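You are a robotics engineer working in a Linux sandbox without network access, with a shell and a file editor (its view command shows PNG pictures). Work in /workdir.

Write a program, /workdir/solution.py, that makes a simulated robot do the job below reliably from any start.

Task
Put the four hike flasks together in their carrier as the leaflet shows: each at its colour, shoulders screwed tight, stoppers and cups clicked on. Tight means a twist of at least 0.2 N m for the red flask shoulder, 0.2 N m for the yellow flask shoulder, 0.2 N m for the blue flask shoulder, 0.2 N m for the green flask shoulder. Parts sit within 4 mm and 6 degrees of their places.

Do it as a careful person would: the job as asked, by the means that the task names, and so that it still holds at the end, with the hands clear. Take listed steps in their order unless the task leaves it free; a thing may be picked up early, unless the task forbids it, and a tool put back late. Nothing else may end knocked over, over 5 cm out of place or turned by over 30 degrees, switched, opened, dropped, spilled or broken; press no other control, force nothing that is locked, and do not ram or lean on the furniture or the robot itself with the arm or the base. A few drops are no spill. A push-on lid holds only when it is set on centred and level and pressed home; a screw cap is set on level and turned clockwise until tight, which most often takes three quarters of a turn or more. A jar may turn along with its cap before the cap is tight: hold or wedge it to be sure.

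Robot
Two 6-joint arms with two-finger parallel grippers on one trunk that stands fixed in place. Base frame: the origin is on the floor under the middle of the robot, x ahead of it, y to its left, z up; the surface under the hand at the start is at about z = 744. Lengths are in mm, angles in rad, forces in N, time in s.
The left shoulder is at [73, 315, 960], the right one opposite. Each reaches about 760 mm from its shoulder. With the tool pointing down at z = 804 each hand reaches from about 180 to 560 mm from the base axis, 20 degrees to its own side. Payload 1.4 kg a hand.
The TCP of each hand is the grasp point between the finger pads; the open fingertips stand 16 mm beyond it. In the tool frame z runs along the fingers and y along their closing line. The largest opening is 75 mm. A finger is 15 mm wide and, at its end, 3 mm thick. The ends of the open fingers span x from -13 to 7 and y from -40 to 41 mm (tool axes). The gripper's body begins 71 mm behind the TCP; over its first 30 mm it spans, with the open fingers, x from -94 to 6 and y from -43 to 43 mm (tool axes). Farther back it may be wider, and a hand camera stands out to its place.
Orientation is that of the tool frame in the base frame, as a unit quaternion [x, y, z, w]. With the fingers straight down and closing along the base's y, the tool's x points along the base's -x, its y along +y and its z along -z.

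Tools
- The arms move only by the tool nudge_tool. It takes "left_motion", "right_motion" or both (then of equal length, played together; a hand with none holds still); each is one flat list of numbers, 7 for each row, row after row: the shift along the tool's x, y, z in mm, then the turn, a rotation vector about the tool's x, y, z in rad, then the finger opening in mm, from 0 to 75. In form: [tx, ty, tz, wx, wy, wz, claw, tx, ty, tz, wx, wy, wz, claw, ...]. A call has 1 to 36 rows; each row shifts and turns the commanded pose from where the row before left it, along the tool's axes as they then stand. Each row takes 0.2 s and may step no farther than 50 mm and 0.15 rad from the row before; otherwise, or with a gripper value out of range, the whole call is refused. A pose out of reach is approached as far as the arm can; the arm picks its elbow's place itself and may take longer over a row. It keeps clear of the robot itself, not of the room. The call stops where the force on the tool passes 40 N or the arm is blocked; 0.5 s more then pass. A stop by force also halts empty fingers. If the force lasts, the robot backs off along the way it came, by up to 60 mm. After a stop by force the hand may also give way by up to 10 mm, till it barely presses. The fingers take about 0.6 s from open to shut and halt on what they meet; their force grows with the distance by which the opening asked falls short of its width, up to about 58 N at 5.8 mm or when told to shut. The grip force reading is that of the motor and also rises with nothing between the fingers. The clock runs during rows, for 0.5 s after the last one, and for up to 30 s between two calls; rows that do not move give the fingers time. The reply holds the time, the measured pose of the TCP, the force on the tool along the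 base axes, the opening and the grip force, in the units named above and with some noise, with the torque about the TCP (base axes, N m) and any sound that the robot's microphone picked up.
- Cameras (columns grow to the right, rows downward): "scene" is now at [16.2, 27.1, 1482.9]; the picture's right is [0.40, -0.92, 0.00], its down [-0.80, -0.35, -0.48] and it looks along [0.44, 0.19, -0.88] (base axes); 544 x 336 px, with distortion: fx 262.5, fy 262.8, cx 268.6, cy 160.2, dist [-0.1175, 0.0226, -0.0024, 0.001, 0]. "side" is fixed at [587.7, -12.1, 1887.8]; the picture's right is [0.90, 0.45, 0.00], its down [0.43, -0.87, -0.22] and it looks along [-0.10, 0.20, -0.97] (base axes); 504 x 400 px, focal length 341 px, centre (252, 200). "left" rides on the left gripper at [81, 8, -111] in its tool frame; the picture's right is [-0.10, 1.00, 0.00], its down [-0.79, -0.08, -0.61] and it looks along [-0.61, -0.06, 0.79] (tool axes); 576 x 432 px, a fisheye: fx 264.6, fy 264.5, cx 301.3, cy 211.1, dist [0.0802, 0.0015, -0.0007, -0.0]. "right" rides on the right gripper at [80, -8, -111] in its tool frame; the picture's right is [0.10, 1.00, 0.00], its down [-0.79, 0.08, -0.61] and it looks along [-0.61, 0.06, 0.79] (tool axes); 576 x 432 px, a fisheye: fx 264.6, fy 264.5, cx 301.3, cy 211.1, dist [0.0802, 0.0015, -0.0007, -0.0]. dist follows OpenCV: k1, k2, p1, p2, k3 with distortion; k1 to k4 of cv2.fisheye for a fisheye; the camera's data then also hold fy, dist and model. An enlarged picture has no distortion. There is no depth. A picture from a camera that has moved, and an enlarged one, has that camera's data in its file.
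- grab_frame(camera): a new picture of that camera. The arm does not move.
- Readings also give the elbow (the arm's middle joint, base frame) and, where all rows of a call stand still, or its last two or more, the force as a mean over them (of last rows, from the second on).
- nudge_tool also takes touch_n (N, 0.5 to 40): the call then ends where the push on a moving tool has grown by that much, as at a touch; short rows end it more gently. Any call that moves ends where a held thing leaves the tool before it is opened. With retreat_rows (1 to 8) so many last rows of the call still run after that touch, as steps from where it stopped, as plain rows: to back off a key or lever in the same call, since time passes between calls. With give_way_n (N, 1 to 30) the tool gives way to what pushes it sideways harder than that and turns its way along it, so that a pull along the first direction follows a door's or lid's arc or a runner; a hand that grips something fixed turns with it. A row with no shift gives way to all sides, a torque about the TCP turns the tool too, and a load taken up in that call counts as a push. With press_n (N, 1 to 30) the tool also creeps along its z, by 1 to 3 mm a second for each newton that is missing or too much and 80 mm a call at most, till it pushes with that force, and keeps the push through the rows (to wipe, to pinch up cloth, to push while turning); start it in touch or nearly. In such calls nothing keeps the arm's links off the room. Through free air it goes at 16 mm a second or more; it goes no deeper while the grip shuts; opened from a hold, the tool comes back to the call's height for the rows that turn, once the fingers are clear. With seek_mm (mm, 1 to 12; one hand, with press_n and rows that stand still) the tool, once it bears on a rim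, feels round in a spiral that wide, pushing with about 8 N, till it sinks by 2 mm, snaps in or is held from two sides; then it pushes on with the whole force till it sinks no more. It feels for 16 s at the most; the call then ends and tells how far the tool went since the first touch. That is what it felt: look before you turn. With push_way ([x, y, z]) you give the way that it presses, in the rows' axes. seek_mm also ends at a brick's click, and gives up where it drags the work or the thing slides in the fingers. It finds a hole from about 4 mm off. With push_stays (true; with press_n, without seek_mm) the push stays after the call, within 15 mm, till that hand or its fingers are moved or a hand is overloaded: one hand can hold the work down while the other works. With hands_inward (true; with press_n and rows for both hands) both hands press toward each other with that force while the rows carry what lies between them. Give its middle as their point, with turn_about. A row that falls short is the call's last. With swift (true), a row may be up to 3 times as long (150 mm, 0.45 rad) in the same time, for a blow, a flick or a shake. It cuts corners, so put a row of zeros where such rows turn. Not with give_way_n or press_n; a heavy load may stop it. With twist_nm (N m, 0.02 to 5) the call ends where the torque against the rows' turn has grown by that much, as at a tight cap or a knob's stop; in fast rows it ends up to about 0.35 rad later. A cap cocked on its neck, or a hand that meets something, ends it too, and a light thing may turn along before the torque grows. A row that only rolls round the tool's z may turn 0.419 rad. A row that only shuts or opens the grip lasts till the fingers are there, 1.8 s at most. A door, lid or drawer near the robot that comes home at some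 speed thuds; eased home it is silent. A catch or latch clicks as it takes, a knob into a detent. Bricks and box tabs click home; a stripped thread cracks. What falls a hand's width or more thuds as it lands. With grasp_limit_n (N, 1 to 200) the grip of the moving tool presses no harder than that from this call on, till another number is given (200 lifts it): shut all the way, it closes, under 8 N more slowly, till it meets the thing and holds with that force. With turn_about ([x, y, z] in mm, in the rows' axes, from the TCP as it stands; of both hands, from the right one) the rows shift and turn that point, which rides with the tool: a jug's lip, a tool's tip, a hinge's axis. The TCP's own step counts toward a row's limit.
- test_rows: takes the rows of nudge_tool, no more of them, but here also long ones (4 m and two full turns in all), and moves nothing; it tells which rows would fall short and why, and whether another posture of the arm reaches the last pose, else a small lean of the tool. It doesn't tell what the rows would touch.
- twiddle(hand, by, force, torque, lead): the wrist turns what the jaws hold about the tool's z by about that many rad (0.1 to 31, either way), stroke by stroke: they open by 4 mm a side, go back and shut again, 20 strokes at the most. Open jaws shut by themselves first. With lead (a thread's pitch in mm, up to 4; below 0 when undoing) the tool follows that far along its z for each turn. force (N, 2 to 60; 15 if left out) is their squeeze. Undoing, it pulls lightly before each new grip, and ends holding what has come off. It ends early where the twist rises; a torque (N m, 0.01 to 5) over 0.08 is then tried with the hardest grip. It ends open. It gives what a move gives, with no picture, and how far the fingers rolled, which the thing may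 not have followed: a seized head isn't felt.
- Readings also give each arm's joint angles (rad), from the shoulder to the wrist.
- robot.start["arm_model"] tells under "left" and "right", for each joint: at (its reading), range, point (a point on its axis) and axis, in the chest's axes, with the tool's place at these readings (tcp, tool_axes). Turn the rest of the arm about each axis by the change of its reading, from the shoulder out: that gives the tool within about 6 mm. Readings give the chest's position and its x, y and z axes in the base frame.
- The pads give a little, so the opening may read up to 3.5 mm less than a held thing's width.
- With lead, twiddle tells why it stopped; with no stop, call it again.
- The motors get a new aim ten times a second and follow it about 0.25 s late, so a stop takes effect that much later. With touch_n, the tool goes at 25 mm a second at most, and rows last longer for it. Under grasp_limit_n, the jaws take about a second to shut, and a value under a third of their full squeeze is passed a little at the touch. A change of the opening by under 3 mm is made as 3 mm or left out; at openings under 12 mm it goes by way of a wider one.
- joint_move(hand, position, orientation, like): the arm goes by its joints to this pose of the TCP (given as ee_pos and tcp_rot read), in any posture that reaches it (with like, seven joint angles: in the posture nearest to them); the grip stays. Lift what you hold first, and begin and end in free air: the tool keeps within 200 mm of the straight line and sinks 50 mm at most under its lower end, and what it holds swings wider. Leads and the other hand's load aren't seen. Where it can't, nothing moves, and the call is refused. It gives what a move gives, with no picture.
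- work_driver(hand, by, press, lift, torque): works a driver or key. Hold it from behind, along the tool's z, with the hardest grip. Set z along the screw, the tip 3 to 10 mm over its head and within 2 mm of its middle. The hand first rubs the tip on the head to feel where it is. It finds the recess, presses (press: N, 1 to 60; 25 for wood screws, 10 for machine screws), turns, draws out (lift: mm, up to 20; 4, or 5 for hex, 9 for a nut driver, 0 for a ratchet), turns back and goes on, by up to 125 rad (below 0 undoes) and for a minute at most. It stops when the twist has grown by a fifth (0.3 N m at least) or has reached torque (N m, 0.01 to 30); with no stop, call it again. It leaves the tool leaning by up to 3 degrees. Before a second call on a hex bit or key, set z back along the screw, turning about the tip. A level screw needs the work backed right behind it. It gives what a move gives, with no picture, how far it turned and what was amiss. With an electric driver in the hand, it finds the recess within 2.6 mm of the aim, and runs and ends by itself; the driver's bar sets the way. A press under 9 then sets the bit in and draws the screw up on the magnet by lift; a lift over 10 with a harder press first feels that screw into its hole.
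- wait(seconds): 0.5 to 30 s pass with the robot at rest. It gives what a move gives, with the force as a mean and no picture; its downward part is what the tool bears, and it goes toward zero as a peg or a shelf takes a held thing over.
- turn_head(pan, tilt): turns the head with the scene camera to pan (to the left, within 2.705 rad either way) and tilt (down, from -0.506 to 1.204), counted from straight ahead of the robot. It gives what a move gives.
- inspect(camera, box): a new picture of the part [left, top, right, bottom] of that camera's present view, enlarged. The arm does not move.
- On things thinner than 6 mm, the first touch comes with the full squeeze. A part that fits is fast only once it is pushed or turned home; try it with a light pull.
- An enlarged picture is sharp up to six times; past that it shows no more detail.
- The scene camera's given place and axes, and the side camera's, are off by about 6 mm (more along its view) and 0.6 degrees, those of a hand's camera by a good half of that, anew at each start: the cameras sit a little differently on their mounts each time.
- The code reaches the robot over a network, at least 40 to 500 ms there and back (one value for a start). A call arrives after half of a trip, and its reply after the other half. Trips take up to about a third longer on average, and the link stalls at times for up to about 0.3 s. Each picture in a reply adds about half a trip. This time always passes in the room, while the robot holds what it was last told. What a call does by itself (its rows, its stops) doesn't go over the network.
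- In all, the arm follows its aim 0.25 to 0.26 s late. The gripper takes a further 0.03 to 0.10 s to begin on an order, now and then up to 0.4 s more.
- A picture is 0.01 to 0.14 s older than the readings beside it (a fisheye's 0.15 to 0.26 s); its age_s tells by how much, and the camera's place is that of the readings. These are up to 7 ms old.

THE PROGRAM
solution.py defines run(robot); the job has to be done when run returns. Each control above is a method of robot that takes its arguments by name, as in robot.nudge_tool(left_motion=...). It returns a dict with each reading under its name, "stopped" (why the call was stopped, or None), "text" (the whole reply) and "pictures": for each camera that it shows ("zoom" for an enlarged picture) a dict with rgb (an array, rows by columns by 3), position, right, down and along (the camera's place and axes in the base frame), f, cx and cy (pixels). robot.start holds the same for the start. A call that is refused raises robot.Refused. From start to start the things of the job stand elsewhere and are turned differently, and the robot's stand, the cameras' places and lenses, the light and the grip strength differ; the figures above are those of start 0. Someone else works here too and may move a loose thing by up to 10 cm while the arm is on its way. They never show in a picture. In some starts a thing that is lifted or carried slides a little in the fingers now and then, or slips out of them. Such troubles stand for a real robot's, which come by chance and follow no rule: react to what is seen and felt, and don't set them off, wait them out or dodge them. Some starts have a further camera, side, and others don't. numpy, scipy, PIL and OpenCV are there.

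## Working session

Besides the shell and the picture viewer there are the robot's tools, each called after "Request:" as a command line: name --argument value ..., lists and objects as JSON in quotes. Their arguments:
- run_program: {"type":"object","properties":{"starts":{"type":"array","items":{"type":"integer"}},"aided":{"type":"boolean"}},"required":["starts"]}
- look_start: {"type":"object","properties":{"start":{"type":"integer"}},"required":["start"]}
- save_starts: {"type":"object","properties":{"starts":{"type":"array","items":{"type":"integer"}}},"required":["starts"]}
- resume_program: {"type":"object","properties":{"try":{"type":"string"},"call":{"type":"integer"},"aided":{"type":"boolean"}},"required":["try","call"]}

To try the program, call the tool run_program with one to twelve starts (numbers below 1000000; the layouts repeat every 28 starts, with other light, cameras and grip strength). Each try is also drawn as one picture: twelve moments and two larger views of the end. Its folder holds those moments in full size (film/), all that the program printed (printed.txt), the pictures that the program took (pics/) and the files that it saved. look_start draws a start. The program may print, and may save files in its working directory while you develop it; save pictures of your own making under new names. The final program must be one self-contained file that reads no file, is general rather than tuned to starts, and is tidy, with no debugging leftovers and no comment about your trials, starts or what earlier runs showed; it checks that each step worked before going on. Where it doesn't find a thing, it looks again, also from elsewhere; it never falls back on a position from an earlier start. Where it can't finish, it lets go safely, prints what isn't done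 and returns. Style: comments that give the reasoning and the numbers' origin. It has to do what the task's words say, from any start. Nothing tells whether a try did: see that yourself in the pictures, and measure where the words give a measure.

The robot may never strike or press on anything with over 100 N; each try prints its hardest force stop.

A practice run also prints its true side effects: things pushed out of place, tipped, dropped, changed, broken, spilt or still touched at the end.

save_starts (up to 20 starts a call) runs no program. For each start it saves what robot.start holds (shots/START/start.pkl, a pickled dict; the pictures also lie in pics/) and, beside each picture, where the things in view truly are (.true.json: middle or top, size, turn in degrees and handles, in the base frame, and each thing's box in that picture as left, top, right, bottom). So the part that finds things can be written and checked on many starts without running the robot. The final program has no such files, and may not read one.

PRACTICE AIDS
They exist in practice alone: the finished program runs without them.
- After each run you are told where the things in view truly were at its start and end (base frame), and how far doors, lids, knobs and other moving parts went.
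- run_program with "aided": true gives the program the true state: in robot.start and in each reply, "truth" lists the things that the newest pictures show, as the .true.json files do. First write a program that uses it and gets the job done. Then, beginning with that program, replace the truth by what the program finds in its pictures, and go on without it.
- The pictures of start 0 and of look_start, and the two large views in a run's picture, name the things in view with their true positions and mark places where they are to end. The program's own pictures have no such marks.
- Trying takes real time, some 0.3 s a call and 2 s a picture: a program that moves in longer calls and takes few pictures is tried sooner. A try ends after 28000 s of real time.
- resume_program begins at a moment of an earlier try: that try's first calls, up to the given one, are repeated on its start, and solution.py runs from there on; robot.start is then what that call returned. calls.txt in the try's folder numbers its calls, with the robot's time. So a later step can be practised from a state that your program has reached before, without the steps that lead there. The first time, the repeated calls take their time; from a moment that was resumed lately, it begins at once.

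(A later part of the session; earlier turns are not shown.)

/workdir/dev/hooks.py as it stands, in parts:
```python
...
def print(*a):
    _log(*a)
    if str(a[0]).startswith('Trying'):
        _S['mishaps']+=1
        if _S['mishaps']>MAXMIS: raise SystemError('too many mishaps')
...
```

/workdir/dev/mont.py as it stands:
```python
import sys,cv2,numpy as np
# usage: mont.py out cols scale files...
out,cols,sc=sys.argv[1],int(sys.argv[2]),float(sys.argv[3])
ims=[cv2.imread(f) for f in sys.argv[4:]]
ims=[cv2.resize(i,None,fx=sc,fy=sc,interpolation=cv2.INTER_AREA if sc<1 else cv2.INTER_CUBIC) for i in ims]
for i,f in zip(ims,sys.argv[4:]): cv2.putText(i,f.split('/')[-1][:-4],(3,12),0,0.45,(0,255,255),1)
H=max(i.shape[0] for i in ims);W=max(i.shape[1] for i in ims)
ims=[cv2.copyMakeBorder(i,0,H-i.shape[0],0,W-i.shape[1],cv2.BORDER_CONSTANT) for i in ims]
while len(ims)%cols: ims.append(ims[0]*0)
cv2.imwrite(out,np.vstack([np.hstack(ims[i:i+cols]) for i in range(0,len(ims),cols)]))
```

```bash
cd /workdir && cat src/a_geometry.py src/b_shapes.py && cat dev/hooks.py dev/build.sh
```

```text
"""Put four flasks together in their carrier: cases, liners, shoulders, stoppers, cups.

The head camera finds all parts by their outlines. The hand cameras then measure each part
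and its seat from close by; one Kalman filter joins all these pictures and so also learns
how far the arms truly are from their readings. Lengths are in mm, angles in rad.
"""
import itertools
from collections import namedtuple

import cv2
import numpy as np
from scipy.spatial import ConvexHull
from scipy.spatial.transform import Rotation

# ---------------------------------------------------------------------------- geometry

UP = np.array([0.0, 0.0, 1.0])


def unit(v):
    v = np.asarray(v, float)
    return v / (np.linalg.norm(v, axis=-1, keepdims=True) + 1e-12)


def rotation(vector):
    return Rotation.from_rotvec(vector).as_matrix()


def rotation_vector(matrix):
    return Rotation.from_matrix(matrix).as_rotvec()


def about(axis, angle):
    """Rotation about the x (0), y (1) or z (2) axis."""
    i, j = (axis + 1) % 3, (axis + 2) % 3
    matrix = np.eye(3)
    matrix[i, i] = matrix[j, j] = np.cos(angle)
    matrix[j, i] = np.sin(angle)
    matrix[i, j] = -matrix[j, i]
    return matrix


def frame(turn=np.eye(3), place=(0, 0, 0)):
    pose = np.eye(4)
    pose[:3, :3], pose[:3, 3] = turn, place
    return pose


def inverse(pose):
    return frame(pose[:3, :3].T, -pose[:3, :3].T @ pose[:3, 3])


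def carry(pose, points):
    return np.asarray(points) @ pose[:3, :3].T + pose[:3, 3]


def shifted(pose, by):
    return frame(pose[:3, :3], pose[:3, 3] + by)


def twist(motion, pivot):
    """The transform that turns by motion[3:] about the pivot and shifts by motion[:3]."""
    turn = rotation(motion[3:])
    return frame(turn, pivot + motion[:3] - turn @ pivot)


def spun(pose, angle, pivot):
    """The pose, turned about the vertical through the pivot."""
    turn = about(2, angle)
    return frame(turn, pivot - turn @ pivot) @ pose


def twist_columns(axes, origins, pivot):
    """How turns about these axes shift and turn a body, taken at the pivot: 6 x n."""
    return np.vstack([np.cross(axes, pivot - origins).T, axes.T])


def bearing(vector):
    return np.arctan2(vector[1], vector[0])


# ---------------------------------------------------------------------------- kinematics

# Link lengths and joint ranges, from the robot's arm model. Joint 1 turns the arm's plane,
# joints 2 to 4 bend in that plane, and joints 5 and 6 cross at the wrist.
ARM_BASE = {"left": np.array([60.0, 300.0, 960.0]), "right": np.array([60.0, -300.0, 960.0])}
SHOULDER_OUT, UPPER_ARM, WRIST_LINK = 20.0, 264.0, 74.0
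FOREARM = np.array([-60.0, 0.0, 245.0])
WRIST_TO_TCP = np.array([44.0, 0.0, 166.3])
JOINT_MIN = np.array([-2.58, -1.535, 0.035, -1.535, -1.535, -2.059])
JOINT_MAX = np.array([2.58, 2.059, 3.054, 1.535, 1.535, 2.059])
STRAIGHT_ELBOW = np.arctan2(-FOREARM[0], FOREARM[2])


def tool_pose(place, heading, tilt):
    """Fingers closing level, and pointing down but for a tilt out toward the heading."""
    return frame(about(2, heading) @ about(1, np.pi - tilt), place)


def forward(side, q):
    """The tool's pose, and each joint's axis with a point on it."""
    plane = about(2, q[0])
    upper = plane @ about(1, q[1])
    fore = upper @ about(1, q[2])
    link = fore @ about(1, q[3])
    tool = link @ about(0, q[4]) @ about(2, q[5])
    shoulder = ARM_BASE[side] + SHOULDER_OUT * plane[:, 0]
    elbow = shoulder + UPPER_ARM * upper[:, 2]
    fourth = elbow + fore @ FOREARM
    wrist = fourth + WRIST_LINK * link[:, 2]
    axes = np.array([UP, plane[:, 1], plane[:, 1], plane[:, 1], link[:, 0], tool[:, 2]])
    origins = np.array([ARM_BASE[side], shoulder, elbow, fourth, wrist, wrist])
    return frame(tool, wrist + tool @ WRIST_TO_TCP), axes, origins


def jacobian(side, q, pivot):
    _, axes, origins = forward(side, q)
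    return twist_columns(axes, origins, pivot)


def backward(side, pose):
    """The joint angles for a tool pose, and the room that the elbow has left: below zero when
    it is nearly straight, as the tool can hardly be steered along the arm there."""
    wrist = carry(pose, -WRIST_TO_TCP) - ARM_BASE[side]
    first = bearing(wrist)
    m = about(2, -first) @ pose[:3, :3]
    pitch = (np.arctan2(m[0, 2], m[2, 2]) + np.pi / 2) % (2 * np.pi) - np.pi / 2
    out = np.hypot(wrist[0], wrist[1]) - SHOULDER_OUT - WRIST_LINK * np.sin(pitch)
    high = wrist[2] - WRIST_LINK * np.cos(pitch)
    fore = np.linalg.norm(FOREARM)
    cosine = (out ** 2 + high ** 2 - UPPER_ARM ** 2 - fore ** 2) / (2 * UPPER_ARM * fore)
    needed = np.arccos(np.clip(cosine, -1, 1))
    bend = max(needed, 0.1)
    second = np.arctan2(out, high) - np.arctan2(fore * np.sin(bend),
                                                UPPER_ARM + fore * np.cos(bend))
    third = bend + STRAIGHT_ELBOW
    q = np.array([first, second, third, pitch - second - third,
                  -np.arcsin(np.clip(m[1, 2], -1, 1)), np.arctan2(m[1, 0], m[1, 1])])
    return q, (needed - 0.15) / 3


# ---------------------------------------------------------------------------- shapes

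COLOURS = ("red", "yellow", "blue", "green")


def circle(radius, height, angles):
    """Points on a level circle about the z axis, and their tangents."""
    c, s = np.cos(angles), np.sin(angles)
    return np.c_[radius * c, radius * s, 0 * c + height], np.c_[-s, c, 0 * c]


class Turned:
    """A solid of revolution. Its profile of (radius, height) runs up the outside and back
    down the inside; marks are the profile's corners that show as edges from the front too,
    and top is how the middle of its top looks, where that tells it from other things."""

    def __init__(self, profile, marks, top=None):
        self.profile, self.marks, self.top = np.array(profile, float), marks, top
        self.radius, self.height = self.profile.max(axis=0)
        self.middle = UP * self.height / 2
        self.reach, self.width = np.hypot(self.radius, self.height / 2), self.radius
        self.along = unit(np.diff(self.profile, axis=0))
        self.normal = np.c_[self.along[:, 1], -self.along[:, 0]]

    def distance(self, points):
        """How far points are from the cylinder around the shape."""
        out = np.hypot(points[..., 0], points[..., 1]) - self.radius
        over = abs(points[..., 2] - self.height / 2) - self.height / 2
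        return np.where(np.minimum(out, over) > 0, np.hypot(out, over), np.maximum(out, over))

    def hides(self, points, eye):
        """Whether the sight line from each point to the eye crosses a cone of the profile."""
        length = np.linalg.norm(eye - points, axis=1)
        way = (eye - points) / length[:, None]
        start, step = self.profile[:-1], np.diff(self.profile, axis=0)
        rise = np.where(abs(step[:, 1:]) < 0.02, 0.02, step[:, 1:])
        slope = step[:, :1] / rise
        r0, r1 = start[:, :1] + slope * (points[:, 2] - start[:, 1:]), slope * way[:, 2]
        a = (way[:, :2] ** 2).sum(1) - r1 ** 2 + 1e-12
        b = (points[:, :2] * way[:, :2]).sum(1) - r0 * r1
        square = b * b - a * ((points[:, :2] ** 2).sum(1) - r0 ** 2)
        hidden = np.zeros(len(points), bool)
        for sign in (-1, 1):
            t = (sign * np.sqrt(np.maximum(square, 0)) - b) / a
            share = (points[:, 2] + t * way[:, 2] - start[:, 1:]) / rise
            hidden |= ((square > 0) & (t > 0.7) & (t < length) & (abs(share - 0.5) <= 0.5)).any(0)
        return hidden

    def contour(self, eye, step):
        """Points and tangents of the silhouette and the marks, about a step apart."""
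        away, toward = np.hypot(eye[0], eye[1]) + 1e-6, bearing(eye)
        pieces = []
        for i, (corner, along, normal) in enumerate(zip(self.profile, self.along, self.normal)):
            side = self.profile[i + 1] - corner
            count = int(round(np.linalg.norm(side) / step))
            if normal[0] > 0.05 and count:
                cosine = (corner[0] - normal[1] * (eye[2] - corner[1]) / normal[0]) / away
                line = corner + np.outer((np.arange(count) + 0.5) / count, side)
                for sign in (-1, 1) if abs(cosine) < 1 else ():
                    plane = np.array([about(2, toward + sign * np.arccos(cosine))[:, 0], UP])
                    pieces.append((line @ plane, np.tile(along @ plane, (count, 1))))
            if i and corner[0] > 0:
                angles = np.arange(0, 2 * np.pi, step / corner[0])
                before, after = [n[0] * (away * np.cos(angles) - corner[0])
                                 + n[1] * (eye[2] - corner[1]) > 0
                                 for n in self.normal[i - 1:i + 1]]
                convex = self.normal[i - 1] @ along < 0
                shows = ((before != after) & convex) | (before & after & (i in self.marks))
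                pieces.append(circle(*corner, angles[shows] + toward))
        return [np.vstack(part) for part in zip(*pieces)]

    def patches(self, eye, colour):
        """Points of the outside that face the eye, under the colour that they should show."""
        heights = np.linspace(0.1, 0.95, 6) * self.height
        top = self.profile[:, 1].argmax()
        radii = np.interp(heights, self.profile[2:top + 1, 1], self.profile[2:top + 1, 0])
        angles = bearing(eye) + np.linspace(-1.0, 1.0, 5)
        found = {colour: np.vstack([circle(r - 2, z, angles)[0] for r, z in zip(radii, heights)])}
        if self.top and eye[2] - self.height > 0.2 * np.hypot(eye[0], eye[1]):
            found[self.top] = circle(7, self.height, np.arange(6.0))[0]
        return found


class Faceted:
    """A convex solid with lines on it that show as edges, and coloured patches."""

    def __init__(self, corners, lines=(), patches=None):
        self.corners = np.array(corners, float)
        self.planes = np.unique(ConvexHull(self.corners).equations.round(6), axis=0)
        self.middle = self.corners.mean(axis=0)
        self.reach = self.width = np.linalg.norm(self.corners - self.middle, axis=1).max()
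        self.lines, self.coloured = [np.array(line, float) for line in lines], patches or {}

    def distance(self, points):
        """How far points are outside the farthest face: their distance, or a bit less."""
        return (points @ self.planes[:, :3].T + self.planes[:, 3]).max(axis=-1)

    def hides(self, points, eye):
        out = points @ self.planes[:, :3].T + self.planes[:, 3] + 0.3
        rate = (eye - points) @ self.planes[:, :3].T + 1e-9
        enters = np.where(rate < 0, -out / rate, 0).max(axis=1)
        return enters < np.where(rate > 0, -out / rate, 1).min(axis=1)

    def contour(self, eye, step):
        points, tangents = [], []
        for line in self.lines:
            sides = np.diff(line, axis=0)
            run = np.r_[0, np.cumsum(np.linalg.norm(sides, axis=1))]
            at = np.arange(min(step, run[-1]) / 2, run[-1], step)
            which = np.searchsorted(run, at) - 1
            tangents.append(unit(sides[which]))
            points.append(line[which] + (at - run[which])[:, None] * tangents[-1])
        return np.vstack(points), np.vstack(tangents)

    def patches(self, eye, colour):
        return self.coloured


def box(*spans):
    return list(itertools.product(*spans))


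# All sizes below were measured on enlarged pictures of the parts and of the gripper.
WELLS = {colour: np.array([-120.0 + 80 * i, 10.0, 7.0]) for i, colour in enumerate(COLOURS)}


class Carrier(Faceted):
    """The wooden block: four wells of radius 30.5 with a 2 mm chamfer, a label before each."""

    def __init__(self):
        def loop(xs, first, second):
            return [(xs[i], *(first, second)[j])
                    for i, j in ((0, 0), (1, 0), (1, 1), (0, 1), (0, 0))]
        lines, labels = [loop((-165, 165), (-54, 40), (54, 40))], {}
        for colour, (x, _, _) in WELLS.items():
            lines.append(loop((x - 28, x + 28), (-49.5, 40.3), (-28.5, 40.3)))
            lines.append(loop((x - 28, x + 28), (-54.3, 10), (-54.3, 30)))
            labels[colour] = np.array(box(x + np.linspace(-24, 24, 5), (-46.5, -31.5), [40.3]))
        # The solid ends below the chamfers, so that it does not hide their lower edges.
        super().__init__(box((-165, 165), (-54, 54), (0, 38)), lines, labels)

    def contour(self, eye, step):
        pieces = [super().contour(eye, 1.5 * step)]
        out, tangents = circle(1.0, 0.0, np.arange(0, 2 * np.pi, step / 32.5))
        for x, y, _ in WELLS.values():
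            rim = np.array([x, y, 40]) + 32.5 * out
            faces_eye = ((eye - rim) * (UP - out)).sum(axis=1) > 0
            pieces.append((rim - 2 * faces_eye[:, None] * (out + UP), tangents))
        return [np.vstack(part) for part in zip(*pieces)]


def leaflet_board():
    """The leaning board, with its foot along y: its edges and the rules of its 4 x 2 panels."""
    lean = about(1, 0.54)
    lines = [[(0, -212, z), (0, 212, z)] for z in (0, 139, 271.5, 302)]
    lines += [[(0, y, 8), (0, y, 271)] for y in (-212, -101.5, 0, 101.5, 212)]
    corners = box((0, 4), (-212, 212), (0, 302))
    return Faceted(np.array(corners) @ lean.T, np.array(lines, float) @ lean.T)


def finger(sign):
    """A finger in tool axes, with its pad in the plane y = 0."""
    corners = ((7, 17, 4.5), (-8, 17, 4.5), (-66, -42, 22), (10, -62, 30))
    return Faceted([(x, sign * y, z) for x, z, thick in corners for y in (-1, thick)])


def gripper():
    """The gripper's body. Its lines are the open fingers as their own camera sees them."""
    edge = np.array([(-31.2, 37.5, -22), (-15, 37.5, 4), (4.6, 37.5, 16), (4.6, 40.8, 16),
                     (6, 43.2, -2), (7, 43.8, -12), (7, 55.3, -40)])
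    return Faceted(box((-94, 12), (-48, 48), (-190, -58)), [edge, edge * (1, -1, 1)])


SHAPES = {
    "case": Turned([(0, 0), (27.5, 0), (29.75, 2.5), (29.75, 112), (26.6, 112), (26.6, 125),
                    (24.2, 125.4), (24.2, 3), (0, 3)], marks=[6]),
    "liner": Turned([(0, 0), (20, 0), (22.2, 1.5), (23, 4), (23, 116), (15.5, 128),
                     (15.5, 145.6), (12.5, 145.6), (12.5, 3), (0, 3)], marks=[7], top="dark"),
    "shoulder": Turned([(27, 14), (27, 0), (29.85, 0), (29.85, 16.5), (26.25, 16.5),
                        (26.25, 26.5), (19.7, 40), (16.5, 40), (16.5, 32), (27, 14)],
                       marks=[1, 7]),
    "stopper": Turned([(0, 0), (9.5, 0), (11.7, 4), (11.8, 7), (11.8, 11), (11.7, 15),
                       (15.5, 15), (15.7, 29), (14.3, 30.4), (0, 30.4)],
                      marks=[3, 4, 8], top="white"),
    "cup": Turned([(25.5, 44), (27, 0), (29.75, 0), (29.7, 9), (28.3, 43.8), (25.8, 47),
                   (0, 47)], marks=[1]),
    "carrier": Carrier(),
    "leaflet": leaflet_board(),
    "gripper": gripper(),
}
FINGERS = {sign: finger(sign) for sign in (-1, 1)}
PLATE = Faceted(box((-80, 160), (-430, 430), (700, 863)))  # the arms are mounted on it




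# ===== dev hooks
import pickle,time,builtins,os
np.set_printoptions(precision=1,suppress=True,linewidth=200)
_F=open('log.txt','w'); _S=dict(job=None,truth=None,n=0,pic=0,mishaps=0,t0=time.time(),last={}); _SNAP=[]
def _log(*a):
    r=_S['job'].rig.reply if _S['job'] else {'t':0}
    builtins.print('%d/%.0f'%(_S['n'],r['t']),*a,file=_F,flush=True)
def print(*a):
    _log(*a)
    if str(a[0]).startswith('Trying'):
        _S['mishaps']+=1
        if _S['mishaps']>MAXMIS: raise SystemError('too many mishaps')
def _true(th):
    c=[t for t in _S['truth'] or [] if t['name'].endswith(th.kind) and (th.colour not in COLOURS or t['name'].startswith(th.colour))]
    if not c: return None
    t=min(c,key=lambda t:np.linalg.norm(t['centre']-th.middle()))
    return t if th.kind!='stopper' or np.linalg.norm(t['centre']-th.middle())<25 else None
def _err(th):
    t=_true(th)
    return '%s est%s %s tilt %.1f'%(th,th.middle().round(),'err%s'%(th.middle()-t['centre']) if t else '',np.degrees(np.arccos(min(1,th.pose()[2,2]))))+('/%s'%t['tilt'] if t else '')
def _wrap(cls,name,before=None,after=None):
    f=getattr(cls,name)
    def g(*a,**k):
        if before: before(*a,**k)
        r=f(*a,**k)
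        if after: after(r,*a,**k)
        return r
    setattr(cls,name,g)
def _call(r,rig,control,**k):
    _S['n']+=1
    if r.get('truth'):
        _S['truth']=r['truth']; busy=_S.get('part')
        for i,t in enumerate(r['truth']):
            key=(i,t['name']); o=_S['last'].get(key)
            if o is not None and np.linalg.norm(np.subtract(o,t['centre']))>4 and not (busy and t['name'].endswith(busy.kind) and (busy.colour=='grey' or t['name'].startswith(busy.colour)) and isinstance(busy.parent,Hand)): _log('  TRUE MOVE',key,o,'->',t['centre'],t['tilt'])
            _S['last'][key]=t['centre']
    x=[l for l in r['text'].split('\n') if l and not l.startswith(('left','right','chest','head','t:'))]
    if x and control not in('grab_frame','inspect','wait') and not all('mean' in l for l in x): _log('  TEXT',control,x)
_wrap(Rig,'call',after=_call)
_wrap(Job,'__init__',after=lambda r,j,*a:_S.update(job=j))
def _review(M,sight,pic,cam):
    im=pic.rgb[...,::-1].copy(); w=sight.world
    for th,m in M.items():
        o=m.outline
        if m.visible and len(o.pixels):
            for u,v in o.pixels: im[int(round(v)),int(round(u))]=(255,255,255) if m.good else (0,255,255)
            cv2.putText(im,'%.0f'%(100*m.score),tuple(o.pixels.mean(0).astype(int)),0,.35,(255,255,0),1)
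    cv2.putText(im,str(_S['n']),(4,14),0,.5,(255,255,255),1); cv2.imwrite('v%04d.jpg'%_S['n'],im,[1,90])
    _SNAP.append(dict(n=_S['n'],cam=cam.pose(),data={k:v for k,v in pic.data.items() if k!='rgb'},table=w.table.pose()[2,3],things=[(t.pose(),type(t.parent).__name__) for t in [w.carrier,w.leaflet]+w.parts],hands={s:(h.q,h.error(),h.shift(),h.width) for s,h in w.hands.items()},truth=_S['truth'],side=cam.parent and cam.parent.side))
    _log('  look %d/%d'%(sum(m.good for m in M.values()),sum(m.visible for m in M.values())),*['%s:%.2f%s'%(t,m.score,'GONE'*int(m.gone)) for t,m in M.items() if m.gone or isinstance(t.parent,Hand)],*[_err(t) for t in M if t is _S.get('part')])
_wrap(Sight,'review',after=_review)
def _move(j,m,f): _S['part']=m.part; _S['flask']=f; _log('MOVE',m.part,'->',f.colour if m.final else m.place[:3,3],m.arm.side,'tilt %.1f cost %.1f'%(np.arccos(-m.tool[2,2]),m.cost),'real %.0f'%(time.time()-_S['t0']))
def _rel(part,f):
    t=_true(part); c=_true(f.carrier)
    if not t or not c: return ''
    w=np.array(c['centre'])-20*UP+about(2,np.radians(c['yaw']))@WELLS[f.colour]
    return 'TRUE rel well %s tilt %s'%(np.array(t['centre'])-part.shape.middle-w,t['tilt'])
_wrap(Job,'carry_out',before=_move,after=lambda r,j,m,f:_log('DONE',m.part,_rel(m.part,f) if m.final else _err(m.part)))
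_wrap(Job,'close_on',after=lambda r,j,a,p:_log('  closed',a.hand.width,'pad in part',carry(inverse(p.pose())@a.hand.pose(),PAD),_err(p)))
_wrap(Job,'line_up',after=lambda r,j,a,p,*k:_log('  lined',_rel(p,_S['flask'])))
_wrap(Job,'insert',after=lambda r,j,a,p,f:_log('  inserted',np.round(f.miss(p),1),_rel(p,f)))
_wrap(Arm,'settle',before=lambda *a:_S.update(n0=_S['n']),after=lambda r,a,p,*k:_log('  settle x%d'%(_S['n']-_S['n0']),a.hand.pose()[:3,3]-p[:3,3],(a.sag*1e3).round()))
_wrap(Arm,'push',after=lambda r,a,f,*k:_log('  push',f,np.round(_S['flask'].miss(_S['part']),1),_rel(_S['part'],_S['flask'])))
_run=run
def run(robot):
    try: _run(robot)
    except SystemError as e: builtins.print(e)
    finally:
        pickle.dump(_SNAP,open('snap.pkl','wb')); j=_S['job']
        builtins.print([len(f.parts) for f in j.flasks],'mishaps',_S['mishaps'],'real %.0f'%(time.time()-_S['t0']))
#!/bin/bash
# build.sh N : dev build that aborts after N mishaps;  build.sh final
cd /workdir; cat src/*.py > solution.py
if [ "$1" != final ]; then cat dev/hooks.py >> solution.py; echo "MAXMIS=$1" >> solution.py; echo "$2" >> solution.py; fi
python -m py_compile solution.py && wc -l solution.py; rm -rf __pycache__
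```

```bash
cd /workdir && cat src/c_vision.py; ls runs | tail -8; grep -E "end|Trying|DONE|TRUE" runs/024_start7/log.txt | cut -c1-200
```

```text
# ---------------------------------------------------------------------------- pictures

DIRECTIONS = 12   # edge directions that are told apart in a search
HALF_EDGE = 0.03  # the contrast per pixel that counts as half an edge (an 8 % step)
HUES = {"red": (357, 15), "yellow": (49, 16), "blue": (219, 20), "green": (133, 32)}  # degrees


def sample(image, pixels):
    pixels = pixels.astype(np.float32)
    return cv2.remap(image, pixels[..., 0], pixels[..., 1], cv2.INTER_LINEAR)


def contrast(slopes, light):
    """Slopes of brightness and of two colour differences, relative to the light that is there:
    so an edge is as strong in shade as in sun. The 14 keeps the grain of dark parts down."""
    return slopes / (light + 14) @ np.float32([[1 / 3] * 3, [0.6, -0.6, 0], [0.3, 0.3, -0.6]]).T


def stitch(tiles):
    """One picture from enlargements of one camera; they differ only in scale and centre."""
    f = np.median([tile["f"] for tile in tiles])
    ends = np.array([(np.array([(0, 0), tile["rgb"].shape[1::-1]]) - (tile["cx"], tile["cy"]))
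                     * f / tile["f"] for tile in tiles])
    low = ends.min(axis=(0, 1))
    width, height = (ends.max(axis=(0, 1)) - low).astype(int)
    rgb = np.zeros((height, width, 3), np.uint8)
    for tile, (start, _) in zip(tiles, ends):
        scale = f / tile["f"]
        warp = np.c_[scale * np.eye(2), start - low + (scale - 1) / 2]
        cv2.warpAffine(tile["rgb"], warp, (width, height), rgb, cv2.INTER_CUBIC,
                       cv2.BORDER_TRANSPARENT)
    return dict(tiles[0], rgb=rgb, f=f, cx=-low[0], cy=-low[1])


class Picture:
    """A picture with its lens, and the edges in it."""

    def __init__(self, data):
        self.data, self.rgb, self.f = data, data["rgb"], data["f"]
        self.size = np.array(self.rgb.shape[1::-1])
        axes = np.column_stack([data["right"], data["down"], data["along"]])
        self.pose_read = frame(Rotation.from_matrix(axes).as_matrix(), data["position"])
        self.smooth = cv2.GaussianBlur(self.rgb.astype(np.float32), (0, 0), 0.9)
        self.slopes = [cv2.Scharr(self.smooth, -1, dx, 1 - dx) / 32 for dx in (1, 0)]
        self.maps = {}

    def pixels(self, points):
        """Where points in camera axes lie in the array."""
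        x, y, z = np.moveaxis(points, -1, 0)
        k = self.data.get("dist", np.zeros(5))
        if self.data.get("model") == "fisheye":
            out = np.hypot(x, y) + 1e-9
            angle = np.arctan2(out, z)
            gain = angle * np.polyval([*k[3::-1], 1], angle ** 2) / out
            u, v = x * gain, y * gain
        else:
            u, v = x / np.maximum(z, 1), y / np.maximum(z, 1)
        return np.stack([self.f * u + self.data["cx"],
                         self.data.get("fy", self.f) * v + self.data["cy"]], axis=-1) - 0.5

    def inside(self, pixels, margin=3):
        return ((pixels > margin) & (pixels < self.size - 1 - margin)).all(axis=-1)

    def look_up(self, maps, layer, pixels):
        """The maps' values at the nearest pixels, from 0 to 1; outside the picture 0.2."""
        u, v = np.moveaxis((pixels + 0.5).astype(np.int32), -1, 0)
        inside = (u >= 0) & (u < self.size[0]) & (v >= 0) & (v < self.size[1])
        return np.where(inside, maps[layer, v * inside, u * inside], 51) / np.float32(255)

    def edge_maps(self, slack):
        """For each direction, how clear an edge there is within slack pixels of each pixel."""
        if "ridges" not in self.maps:
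            gx, gy = [contrast(slope, self.smooth) for slope in self.slopes]
            xx, xy, yy = [cv2.blur(np.einsum("ijk,ijk->ij", a, b), (3, 3))
                          for a, b in ((gx, gx), (gx, gy), (gy, gy))]
            edge, angle = np.sqrt(np.hypot(xx - yy, 2 * xy)), np.arctan2(2 * xy, xx - yy) / 2
            # Only an edge's crest counts, or strong edges would match from far off.
            here = np.dstack(np.meshgrid(*map(np.arange, self.size.astype(np.float32))))
            across = np.dstack([np.cos(angle), np.sin(angle)])
            crest = edge >= np.maximum(sample(edge, here + across), sample(edge, here - across))
            edge = 255 * crest * edge ** 2 / (edge ** 2 + (0.6 * HALF_EDGE) ** 2)
            layer = angle * (DIRECTIONS / np.pi)
            self.maps["ridges"] = [
                (edge * np.clip(1.7 - abs((layer - k + 6) % DIRECTIONS - 6), 0, 1)).astype(np.uint8)
                for k in range(DIRECTIONS)]
        if slack not in self.maps:
            disc = cv2.getStructuringElement(cv2.MORPH_ELLIPSE, (2 * slack + 1,) * 2)
            self.maps[slack] = np.array([cv2.blur(cv2.dilate(ridges, disc), (slack | 1,) * 2)
                                         for ridges in self.maps["ridges"]])
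        return self.maps[slack]

    def colour_map(self, colour):
        """How well each pixel shows the colour."""
        if "hsv" not in self.maps:
            # Most of any view is the grey table, so its median is the colour of the light.
            lit = self.smooth[::4, ::4].reshape(-1, 3)
            lit = lit[lit.sum(axis=1) > 150]
            cast = np.median(lit / lit.mean(axis=1)[:, None], axis=0) if len(lit) else 1
            self.maps["hsv"] = cv2.cvtColor((self.smooth + 3) / cast, cv2.COLOR_RGB2HSV)
        if colour not in self.maps:
            hue, saturation, value = cv2.split(self.maps["hsv"])
            match = 1 - np.clip((saturation - 0.18) / 0.13, 0, 1)
            if colour in HUES:
                middle, spread = HUES[colour]
                off = abs((hue - middle + 180) % 360 - 180) / spread
                match = (1 - match) * np.clip(3 - 2 * off, 0, 1)
            elif colour != "grey":
                light = value / cv2.blur(value, (int(0.12 * self.f),) * 2)
                match = (match * np.clip((light - 0.9) / 0.12, 0, 1) if colour == "white"
                         else np.clip((1 - light) / 0.25, 0, 1))
            self.maps[colour] = (255 * match).astype(np.uint8)[None]
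        return self.maps[colour]

    def edges_across(self, pixels, normals, reach):
        """The edges on a short line across each outline point: offsets and strengths."""
        steps = np.arange(-reach - 1, reach + 2)
        tangents = normals[:, ::-1] * (-1, 1)
        line = pixels[:, None] + steps[:, None] * normals[:, None]
        slopes = np.array([np.mean([sample(slope, line + side * tangents[:, None])
                                    for side in (-1.5, 0, 1.5)], axis=0) for slope in self.slopes])
        across, along = [np.einsum("dpsc,pd->psc", slopes, way) for way in (normals, tangents)]
        # The plain slope tells where an edge is; its contrast would peak on the dark side.
        slope = np.linalg.norm(across, axis=2)
        before, here, after = slope[:, :-2], slope[:, 1:-1], slope[:, 2:]
        peak = (here > before) & (here >= after)
        across, along = np.linalg.norm(contrast([across, along], sample(self.smooth, line)), axis=3)
        edge = np.maximum(across - 2 * along - 0.003, 0)[:, 1:-1] * peak
        vertex = 0.5 * (after - before) / np.maximum(2 * here - after - before, 1e-6)
        return steps[1:-1] + vertex * peak, edge / (edge + HALF_EDGE)


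class Outline:
    """What a shape should look like in a picture, and how that changes as the shape moves."""

    def __init__(self, picture, camera, shape, pose, blockers=(), spacing=5):
        self.picture, self.to_camera, self.eye = picture, inverse(camera), camera[:3, 3]
        self.shape, self.pose, self.pivot = shape, pose, carry(pose, shape.middle)
        self.blockers = [b for b in blockers if self.may_hide(*b)]
        self.scale = picture.f / np.linalg.norm(self.eye - self.pivot)  # pixels per mm
        own_eye = carry(inverse(pose), self.eye)
        step = np.clip(spacing / self.scale, shape.reach / 30, shape.reach / 5)
        points, tangents = shape.contour(own_eye, step)
        free = ~shape.hides(points, own_eye)
        points, tangents = carry(pose, points[free]), tangents[free] @ pose[:3, :3].T
        shown = self.shown(points)
        self.share = shown.mean() if len(shown) else 0.0
        self.points = points[shown]
        self.pixels, self.motion = self.place(self.points)
        along = unit(np.einsum("pdk,pk->pd", self.motion[..., :3], tangents[shown]))
        self.normals = along[:, ::-1] * (1, -1)

    def may_hide(self, shape, pose):
        sight, other = self.pivot - self.eye, carry(pose, shape.middle) - self.eye
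        nearest = sight * np.clip(other @ sight / (sight @ sight), 0, 1)
        return np.linalg.norm(other - nearest) < shape.reach + self.shape.reach

    def project(self, points):
        return self.picture.pixels(carry(self.to_camera, points))

    def shown(self, points):
        shown = self.picture.inside(self.project(points))
        for shape, pose in self.blockers if shown.any() else ():
            back = inverse(pose)
            shown &= ~shape.hides(carry(back, points), carry(back, self.eye))
        return shown

    def place(self, points):
        """The points' pixels, and their change with a shift and turn of the shape: n x 2 x 6."""
        pixels = self.project(points)
        shift = np.stack([self.project(points + 0.1 * e) - pixels for e in np.eye(3)], -1) * 10
        return pixels, np.dstack([shift, np.cross((points - self.pivot)[:, None], shift)])

    def edge_scores(self, motions, slack):
        """The mean edge strength along the outline after each of these small motions."""
        layer = np.round(bearing(self.normals.T) / np.pi * DIRECTIONS).astype(int) % DIRECTIONS
        pixels = self.pixels + np.moveaxis(self.motion @ motions.T, 2, 0)
        return self.picture.look_up(self.picture.edge_maps(slack), layer, pixels).mean(axis=1)

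    def colour_scores(self, motions, colour):
        """The share of the shape that shows the right colour after each of these motions."""
        patches = self.shape.patches(carry(inverse(self.pose), self.eye), colour)
        scores = []
        for name, points in patches.items():
            points = carry(self.pose, points)
            pixels, motion = self.place(points[self.shown(points)])
            if len(pixels) > 2:
                pixels = pixels + np.moveaxis(motion @ motions.T, 2, 0)
                scores.append(self.picture.look_up(self.picture.colour_map(name), 0, pixels).mean(1))
        return np.mean(scores, axis=0) if scores else np.full(len(motions), 0.5 if patches else 1)


022_start7
023_start7
024_start1
024_start13
024_start2
024_start4
024_start7
024_start8
60/146   lined TRUE rel well [-1.3 -0.7 45.3] tilt 0
63/161   push 4 [ 0.7 -1.8] TRUE rel well [-1.3 -0.7  0.3] tilt 0
63/161   inserted [ 0.7 -1.8] TRUE rel well [-1.3 -0.7  0.3] tilt 0
67/167 end [ 1.1 -2.1] 0.83
67/167 DONE blue case TRUE rel well [-1.3  0.3 -0.7] tilt 0
85/210   lined TRUE rel well [-2.5  0.3 43.3] tilt 0
88/225   push 4 [ 0.4 -1.4] TRUE rel well [-1.5 -0.7  0.3] tilt 1
88/225   inserted [ 0.4 -1.4] TRUE rel well [-1.5 -0.7  0.3] tilt 1
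92/230 end [ 0.7 -1.2] 0.91
92/230 DONE red case TRUE rel well [-1.5 -0.7 -0.7] tilt 0
109/271   lined TRUE rel well [-0.6  1.8 41.3] tilt 1
112/286   push 4 [ 0.6 -1.9] TRUE rel well [-0.6 -0.2  0.3] tilt 1
112/286   inserted [ 0.6 -1.9] TRUE rel well [-0.6 -0.2  0.3] tilt 1
116/292 end [ 0.8 -2.7] 0.78
116/292 Trying again, as the green case does not sit right.
132/324 end [ 2.8 -3.3] 0.7
132/324 Trying again, as the green case does not sit right.
148/355 end [ 2.1 -4.3] 0.7
148/355 Trying again, as the green case does not sit right.
163/383 end [ 2.6 -4.5] 0.75
163/383 Trying again, as the green case does not sit right.
```

```bash
cd /workdir && for s in 1 2 4 8 13; do echo == $s; grep -E " end|Trying|DONE|MOVE|inserted" runs/024_start$s/log.txt | cut -c1-150 | sed -n '1,60p' | grep -vE "DONE .* case|inserted .* 0.[0-9]\]" | tail -22; done
```

```text
== 1
89/250   inserted [ 0.6 -0.3] TRUE rel well [-0.8 -0.8 -0.7] tilt 1
93/257 end [ 0.4 -0.7] 0.77
93/257 MOVE yellow case -> yellow left tilt 0.5 cost 2.0 real 306
114/322   inserted [ 2.1 -0.5] TRUE rel well [-0.2 -0.6 -0.7] tilt 1
118/328 end [1.3 0.1] 0.8
118/328 MOVE green case -> green left tilt 0.6 cost 4.0 real 369
148/422   inserted [ 1.  -0.8] TRUE rel well [-1.3  0.  -0.7] tilt 1
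152/428 end [ 1.7 -0.8] 0.76
152/428 MOVE liner -> green left tilt 0.7 cost 2.5 real 475
177/503   inserted [ 2.2 -1.3] TRUE rel well [-0.3  1.   5.2] tilt 1
181/509 end [ 4.9 -3.4] 0.57
181/509 Trying again, as the liner does not sit right.
184/516 MOVE liner -> green left tilt 0.7 cost 6.6 real 553
199/551 end [4.2 0.4] 0.73
199/551 Trying again, as the liner does not sit right.
202/559 MOVE liner -> green left tilt 0.7 cost 4.3 real 579
214/584 end [12.8 -1.6] 0.61
214/584 Trying again, as the liner does not sit right.
217/591 MOVE liner -> green left tilt 0.6 cost 5.3 real 601
243/666   inserted [ 3.8 -1. ] TRUE rel well [-2.3  1.   5.2] tilt 0
247/673 end [ 7.2 -2.6] 0.67
247/673 Trying again, as the liner does not sit right.
== 2
43/114 MOVE red case -> red left tilt 0.6 cost 0.9 real 188
66/176   inserted [ 1.1 -0.6] TRUE rel well [ 0.6 -0.7 -0.7] tilt 0
70/182 end [ 0.3 -1.3] 0.86
70/182 MOVE green case -> green left tilt 0.6 cost 1.0 real 247
96/253 end [ 0.6 -0. ] 0.82
96/253 MOVE yellow case -> yellow left tilt 0.8 cost 4.0 real 314
124/333 end [ 1.7 -1.4] 0.9
124/333 MOVE blue case -> [395.  20. 748.] left tilt 1.1 cost 7.6 real 385
149/401   TRUE MOVE (5, 'blue flask case') [397.0, 19.0, 811.0] -> [400.0, 17.0, 809.0] 0
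151/404 MOVE blue case -> blue left tilt 0.5 cost 2.3 real 455
175/468 end [ 1.1 -0.7] 0.71
175/468 MOVE liner -> green right tilt 1.0 cost 5.6 real 518
204/559   inserted [2.1 1.3] TRUE rel well [-1.5 -0.6  5.2] tilt 1
208/565 end [ 7.1 -4.7] 0.66
208/565 Trying again, as the liner does not sit right.
211/572 MOVE liner -> green right tilt 1.0 cost 7.7 real 608
231/629 Trying again, as the right hand does not get to [ 544.   92. 1032.].
246/664 MOVE liner -> green right tilt 1.0 cost 7.5 real 704
267/720 Trying again, as the right hand does not get to [ 545.   93. 1031.].
283/758 MOVE liner -> green left tilt 0.6 cost 7.2 real 805
300/804 Trying again, as the left arm does not reach [ 560.   94. 1033.].
== 4
96/232 MOVE yellow case -> yellow left tilt 0.6 cost 2.3 real 311
122/294 end [ 2.1 -0.9] 0.89
122/294 MOVE blue case -> blue left tilt 0.8 cost 6.7 real 375
150/366 end [ 0.6 -1.7] 0.82
150/366 MOVE liner -> green left tilt 0.7 cost 1.9 real 444
173/428   inserted [ 1.6 -2.2] TRUE rel well [-2.5  1.4  5.2] tilt 0
177/433 end [ 1.7 -2.2] 0.45
177/433 DONE liner TRUE rel well [-1.5  1.4  5.2] tilt 0
177/433 MOVE liner -> blue left tilt 0.6 cost 2.8 real 515
200/494   inserted [ 3.1 -0.1] TRUE rel well [-0.5  0.7  5.2] tilt 1
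204/499 end [1.1 1.6] 0.76
204/499 DONE liner TRUE rel well [-0.5  1.7  5.2] tilt 0
204/499 MOVE liner -> red left tilt 0.8 cost 2.9 real 584
228/568   inserted [ 1.2 -3.4] TRUE rel well [-2.4 -0.7  5.2] tilt 0
232/573 end [ 7.6 -5.5] 0.57
232/573 Trying again, as the liner does not sit right.
235/579 MOVE liner -> red left tilt 0.7 cost 5.4 real 653
257/638 Trying again, as the left hand does not get to [ 547.  313. 1032.].
275/676 MOVE liner -> red left tilt 0.6 cost 3.4 real 759
295/724 Trying again, as the left hand does not get to [ 548.  317. 1032.].
315/766 MOVE liner -> red left tilt 0.6 cost 3.4 real 874
335/814 Trying again, as the left hand does not get to [ 550.  319. 1033.].
== 8
43/110 MOVE red case -> red left tilt 0.5 cost 0.6 real 181
71/182 end [ 0.9 -0.3] 0.76
71/182 MOVE green case -> green left tilt 0.5 cost 1.3 real 248
98/252 end [ 1.2 -0.1] 0.75
98/252 MOVE yellow case -> yellow left tilt 0.5 cost 1.4 real 312
123/320 end [ 1. -1.] 0.84
123/320 MOVE blue case -> blue left tilt 0.7 cost 3.7 real 373
150/390 end [1.  0.2] 0.85
150/390 MOVE liner -> green right tilt 0.8 cost 2.6 real 439
174/464   inserted [ 1.7 -0.7] TRUE rel well [-1.6  1.4  5.2] tilt 1
178/469 end [ 7.  -4.4] 0.57
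178/469 Trying again, as the liner does not sit right.
181/476 MOVE liner -> green right tilt 0.7 cost 4.6 real 521
202/532 Trying again, as the right hand does not get to [ 495.   22. 1033.].
219/570 MOVE liner -> green right tilt 0.7 cost 4.4 real 620
239/622 Trying again, as the right hand does not get to [ 492.   21. 1032.].
254/654 MOVE liner -> green right tilt 0.7 cost 4.4 real 709
274/706 Trying again, as the right hand does not get to [ 493.   21. 1034.].
== 13
175/440 end [ 0.8 -0.1] 0.87
175/440 MOVE liner -> red left tilt 0.7 cost 2.2 real 493
200/507   inserted [ 1.1 -1.3] TRUE rel well [-2.   0.9  6.2] tilt 1
204/512 end [ 2.3 -1.9] 0.71
204/512 DONE liner TRUE rel well [-1.   0.9  5.2] tilt 0
204/512 MOVE liner -> yellow left tilt 0.7 cost 3.0 real 561
228/577   inserted [ 2.2 -1.3] TRUE rel well [ 1.9 -0.9  6.2] tilt 1
232/583 end [ 1.  -3.2] 0.7
232/583 Trying again, as the liner does not sit right.
235/589 MOVE liner -> yellow left tilt 0.6 cost 4.6 real 642
250/621 end [ 1.6 -3. ] 0.73
250/621 Trying again, as the liner does not sit right.
253/627 MOVE liner -> yellow left tilt 0.6 cost 4.5 real 669
266/652 end [ 3.7 -2.1] 0.68
266/652 Trying again, as the liner does not sit right.
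269/659 MOVE liner -> yellow left tilt 0.6 cost 4.2 real 691
281/679 end [ 1.8 -0.5] 0.79
281/679 DONE liner TRUE rel well [-0.1 -1.9  5.2] tilt 0
281/679 MOVE liner -> blue left tilt 1.0 cost 6.3 real 708
302/739   inserted [ 0.9 -3.8] TRUE rel well [-0.2  0.3  6.2] tilt 1
306/745 end [ 6.1 -6.7] 0.68
306/745 Trying again, as the liner does not sit right.
```

```bash
cd /workdir && python dev/mont.py /tmp/m.jpg 2 1.4 runs/024_start1/v0181.jpg runs/024_start2/v0208.jpg runs/024_start7/v0116.jpg runs/024_start13/v0306.jpg
```

```text
(no output)
```

View /tmp/m.jpg

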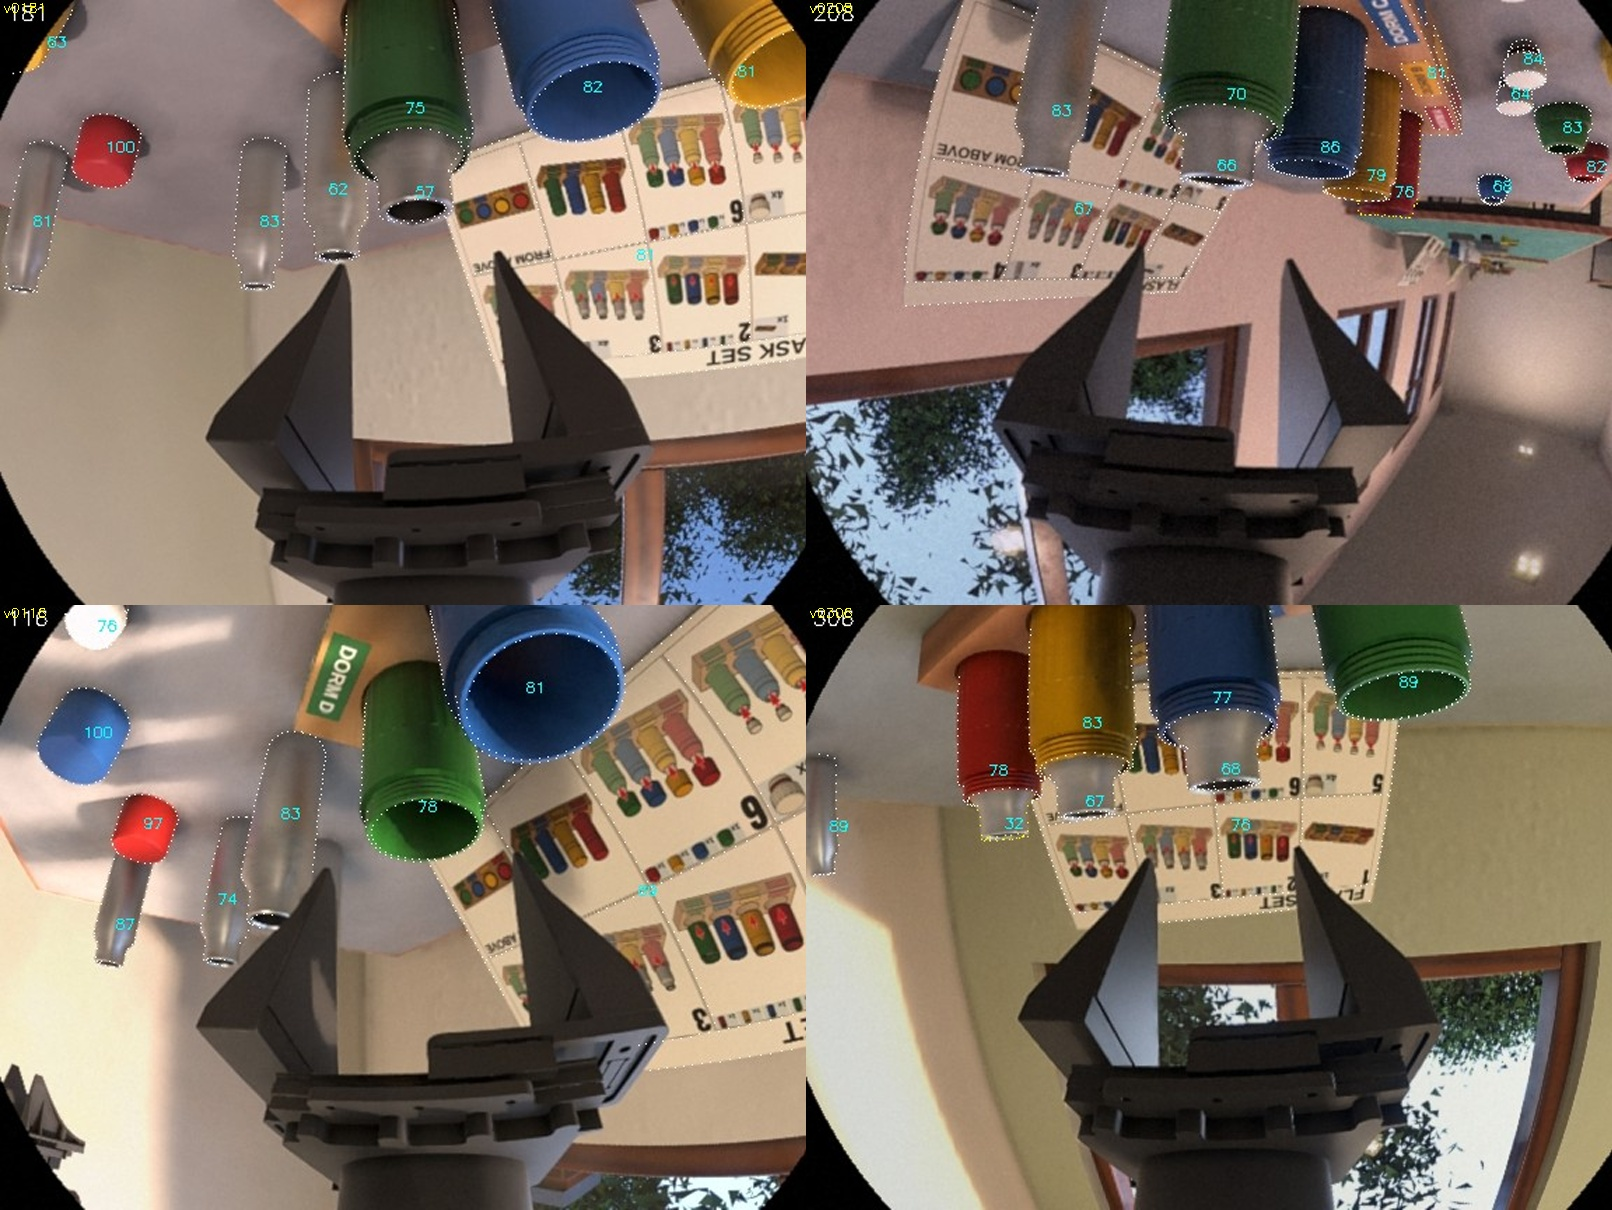

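```bash
cd /workdir && ls runs/024_start1/pics | head -30; ls runs/024_start1/pics | wc -l; cat dev/load.py; python - <<'E'
import pickle
S=pickle.load(open('/workdir/runs/024_start1/snap.pkl','rb'))
print([s['n'] for s in S])
for t in S[-1]['truth']: print({k:v for k,v in t.items() if k in('name','size','centre')})
E
du -sh runs; df -h . | tail -1
```

```text
000_left.json
000_left.png
000_right.json
000_right.png
000_scene.json
000_scene.png
000_side.json
000_side.png
008_zoom.json
008_zoom.png
009_zoom.json
009_zoom.png
010_zoom.json
010_zoom.png
011_zoom.json
011_zoom.png
012_zoom.json
012_zoom.png
013_zoom.json
013_zoom.png
014_zoom.json
014_zoom.png
016_zoom.json
016_zoom.png
017_zoom.json
017_zoom.png
022_right.json
022_right.png
026_right.json
026_right.png
126
import glob,pickle,time,sys,os
os.environ.setdefault('OMP_NUM_THREADS','1'); os.environ.setdefault('OPENBLAS_NUM_THREADS','1')
for _f in sorted(glob.glob('/workdir/src/*.py')): exec(compile(open(_f).read(),_f,'exec'))
np.set_printoptions(precision=2,suppress=True,linewidth=170); cv2.setNumThreads(1)
def paint(pic,outs,s=1,labels=None):
    im=cv2.resize(pic.rgb[...,::-1],None,fx=s,fy=s,interpolation=cv2.INTER_CUBIC)
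    for k,o in enumerate(outs):
        for u,v in (o.pixels+.5)*s-.5: cv2.circle(im,(int(round(u)),int(round(v))),1,(255,0,255),-1)
        if labels and len(o.pixels): cv2.putText(im,labels[k],tuple((o.pixels.mean(0)*s).astype(int)),0,.45,(255,255,0),1)
    return im
def grid(ims,n):
    h=max(i.shape[0] for i in ims); w=max(i.shape[1] for i in ims); ims=[np.pad(i,((0,h-i.shape[0]),(0,w-i.shape[1]),(0,0))) for i in ims]
    while len(ims)%n: ims.append(0*ims[0])
    return np.vstack([np.hstack(ims[i:i+n]) for i in range(0,len(ims),n)])
def true_of(T,th):
    c=[t for t in T if t['name'].endswith(th.kind) and (th.colour not in COLOURS or t['name'].startswith(th.colour))]
    return min(c,key=lambda t:np.linalg.norm(t['centre']-th.middle())) if c else None
[14, 17, 20, 23, 26, 31, 34, 37, 40, 43, 46, 50, 55, 59, 66, 69, 74, 79, 86, 93, 96, 101, 106, 109, 111, 118, 121, 125, 130, 137, 139, 141, 152, 155, 161, 167, 171, 173, 181, 187, 193, 199, 205, 209, 214, 220, 227, 233, 237, 239, 247]
{'name': 'flask carrier', 'centre': [565.0, 193.0, 752.0], 'size': [330.0, 108.0, 40.0]}
{'name': 'red flask case', 'centre': [567.0, 313.0, 801.0], 'size': [60.0, 60.0, 125.0]}
{'name': 'flask liner', 'centre': [649.0, -17.0, 805.0], 'size': [46.0, 46.0, 146.0]}
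{'name': 'yellow flask case', 'centre': [572.0, 234.0, 801.0], 'size': [60.0, 60.0, 125.0]}
{'name': 'flask liner', 'centre': [512.0, -311.0, 805.0], 'size': [46.0, 46.0, 146.0]}
{'name': 'blue flask case', 'centre': [577.0, 154.0, 801.0], 'size': [60.0, 60.0, 125.0]}
{'name': 'flask liner', 'centre': [679.0, -133.0, 805.0], 'size': [46.0, 46.0, 146.0]}
{'name': 'green flask case', 'centre': [583.0, 75.0, 801.0], 'size': [60.0, 60.0, 125.0]}
{'name': 'flask liner', 'centre': [582.0, 75.0, 817.0], 'size': [46.0, 46.0, 146.0]}
{'name': 'red flask shoulder', 'centre': [319.0, 510.0, 752.0], 'size': [60.0, 60.0, 40.0]}
{'name': 'flask stopper', 'centre': [559.0, 399.0, 747.0], 'size': [32.0, 31.0, 30.0]}
{'name': 'red flask cup', 'centre': [552.0, -221.0, 755.0], 'size': [60.0, 60.0, 47.0]}
{'name': 'yellow flask shoulder', 'centre': [391.0, 196.0, 752.0], 'size': [60.0, 60.0, 40.0]}
{'name': 'flask stopper', 'centre': [469.0, 248.0, 747.0], 'size': [32.0, 31.0, 30.0]}
{'name': 'yellow flask cup', 'centre': [433.0, -103.0, 755.0], 'size': [60.0, 60.0, 47.0]}
{'name': 'blue flask shoulder', 'centre': [426.0, 517.0, 752.0], 'size': [60.0, 60.0, 40.0]}
968M	runs
/dev/vda        252G  2.9G   79G   4% /
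```

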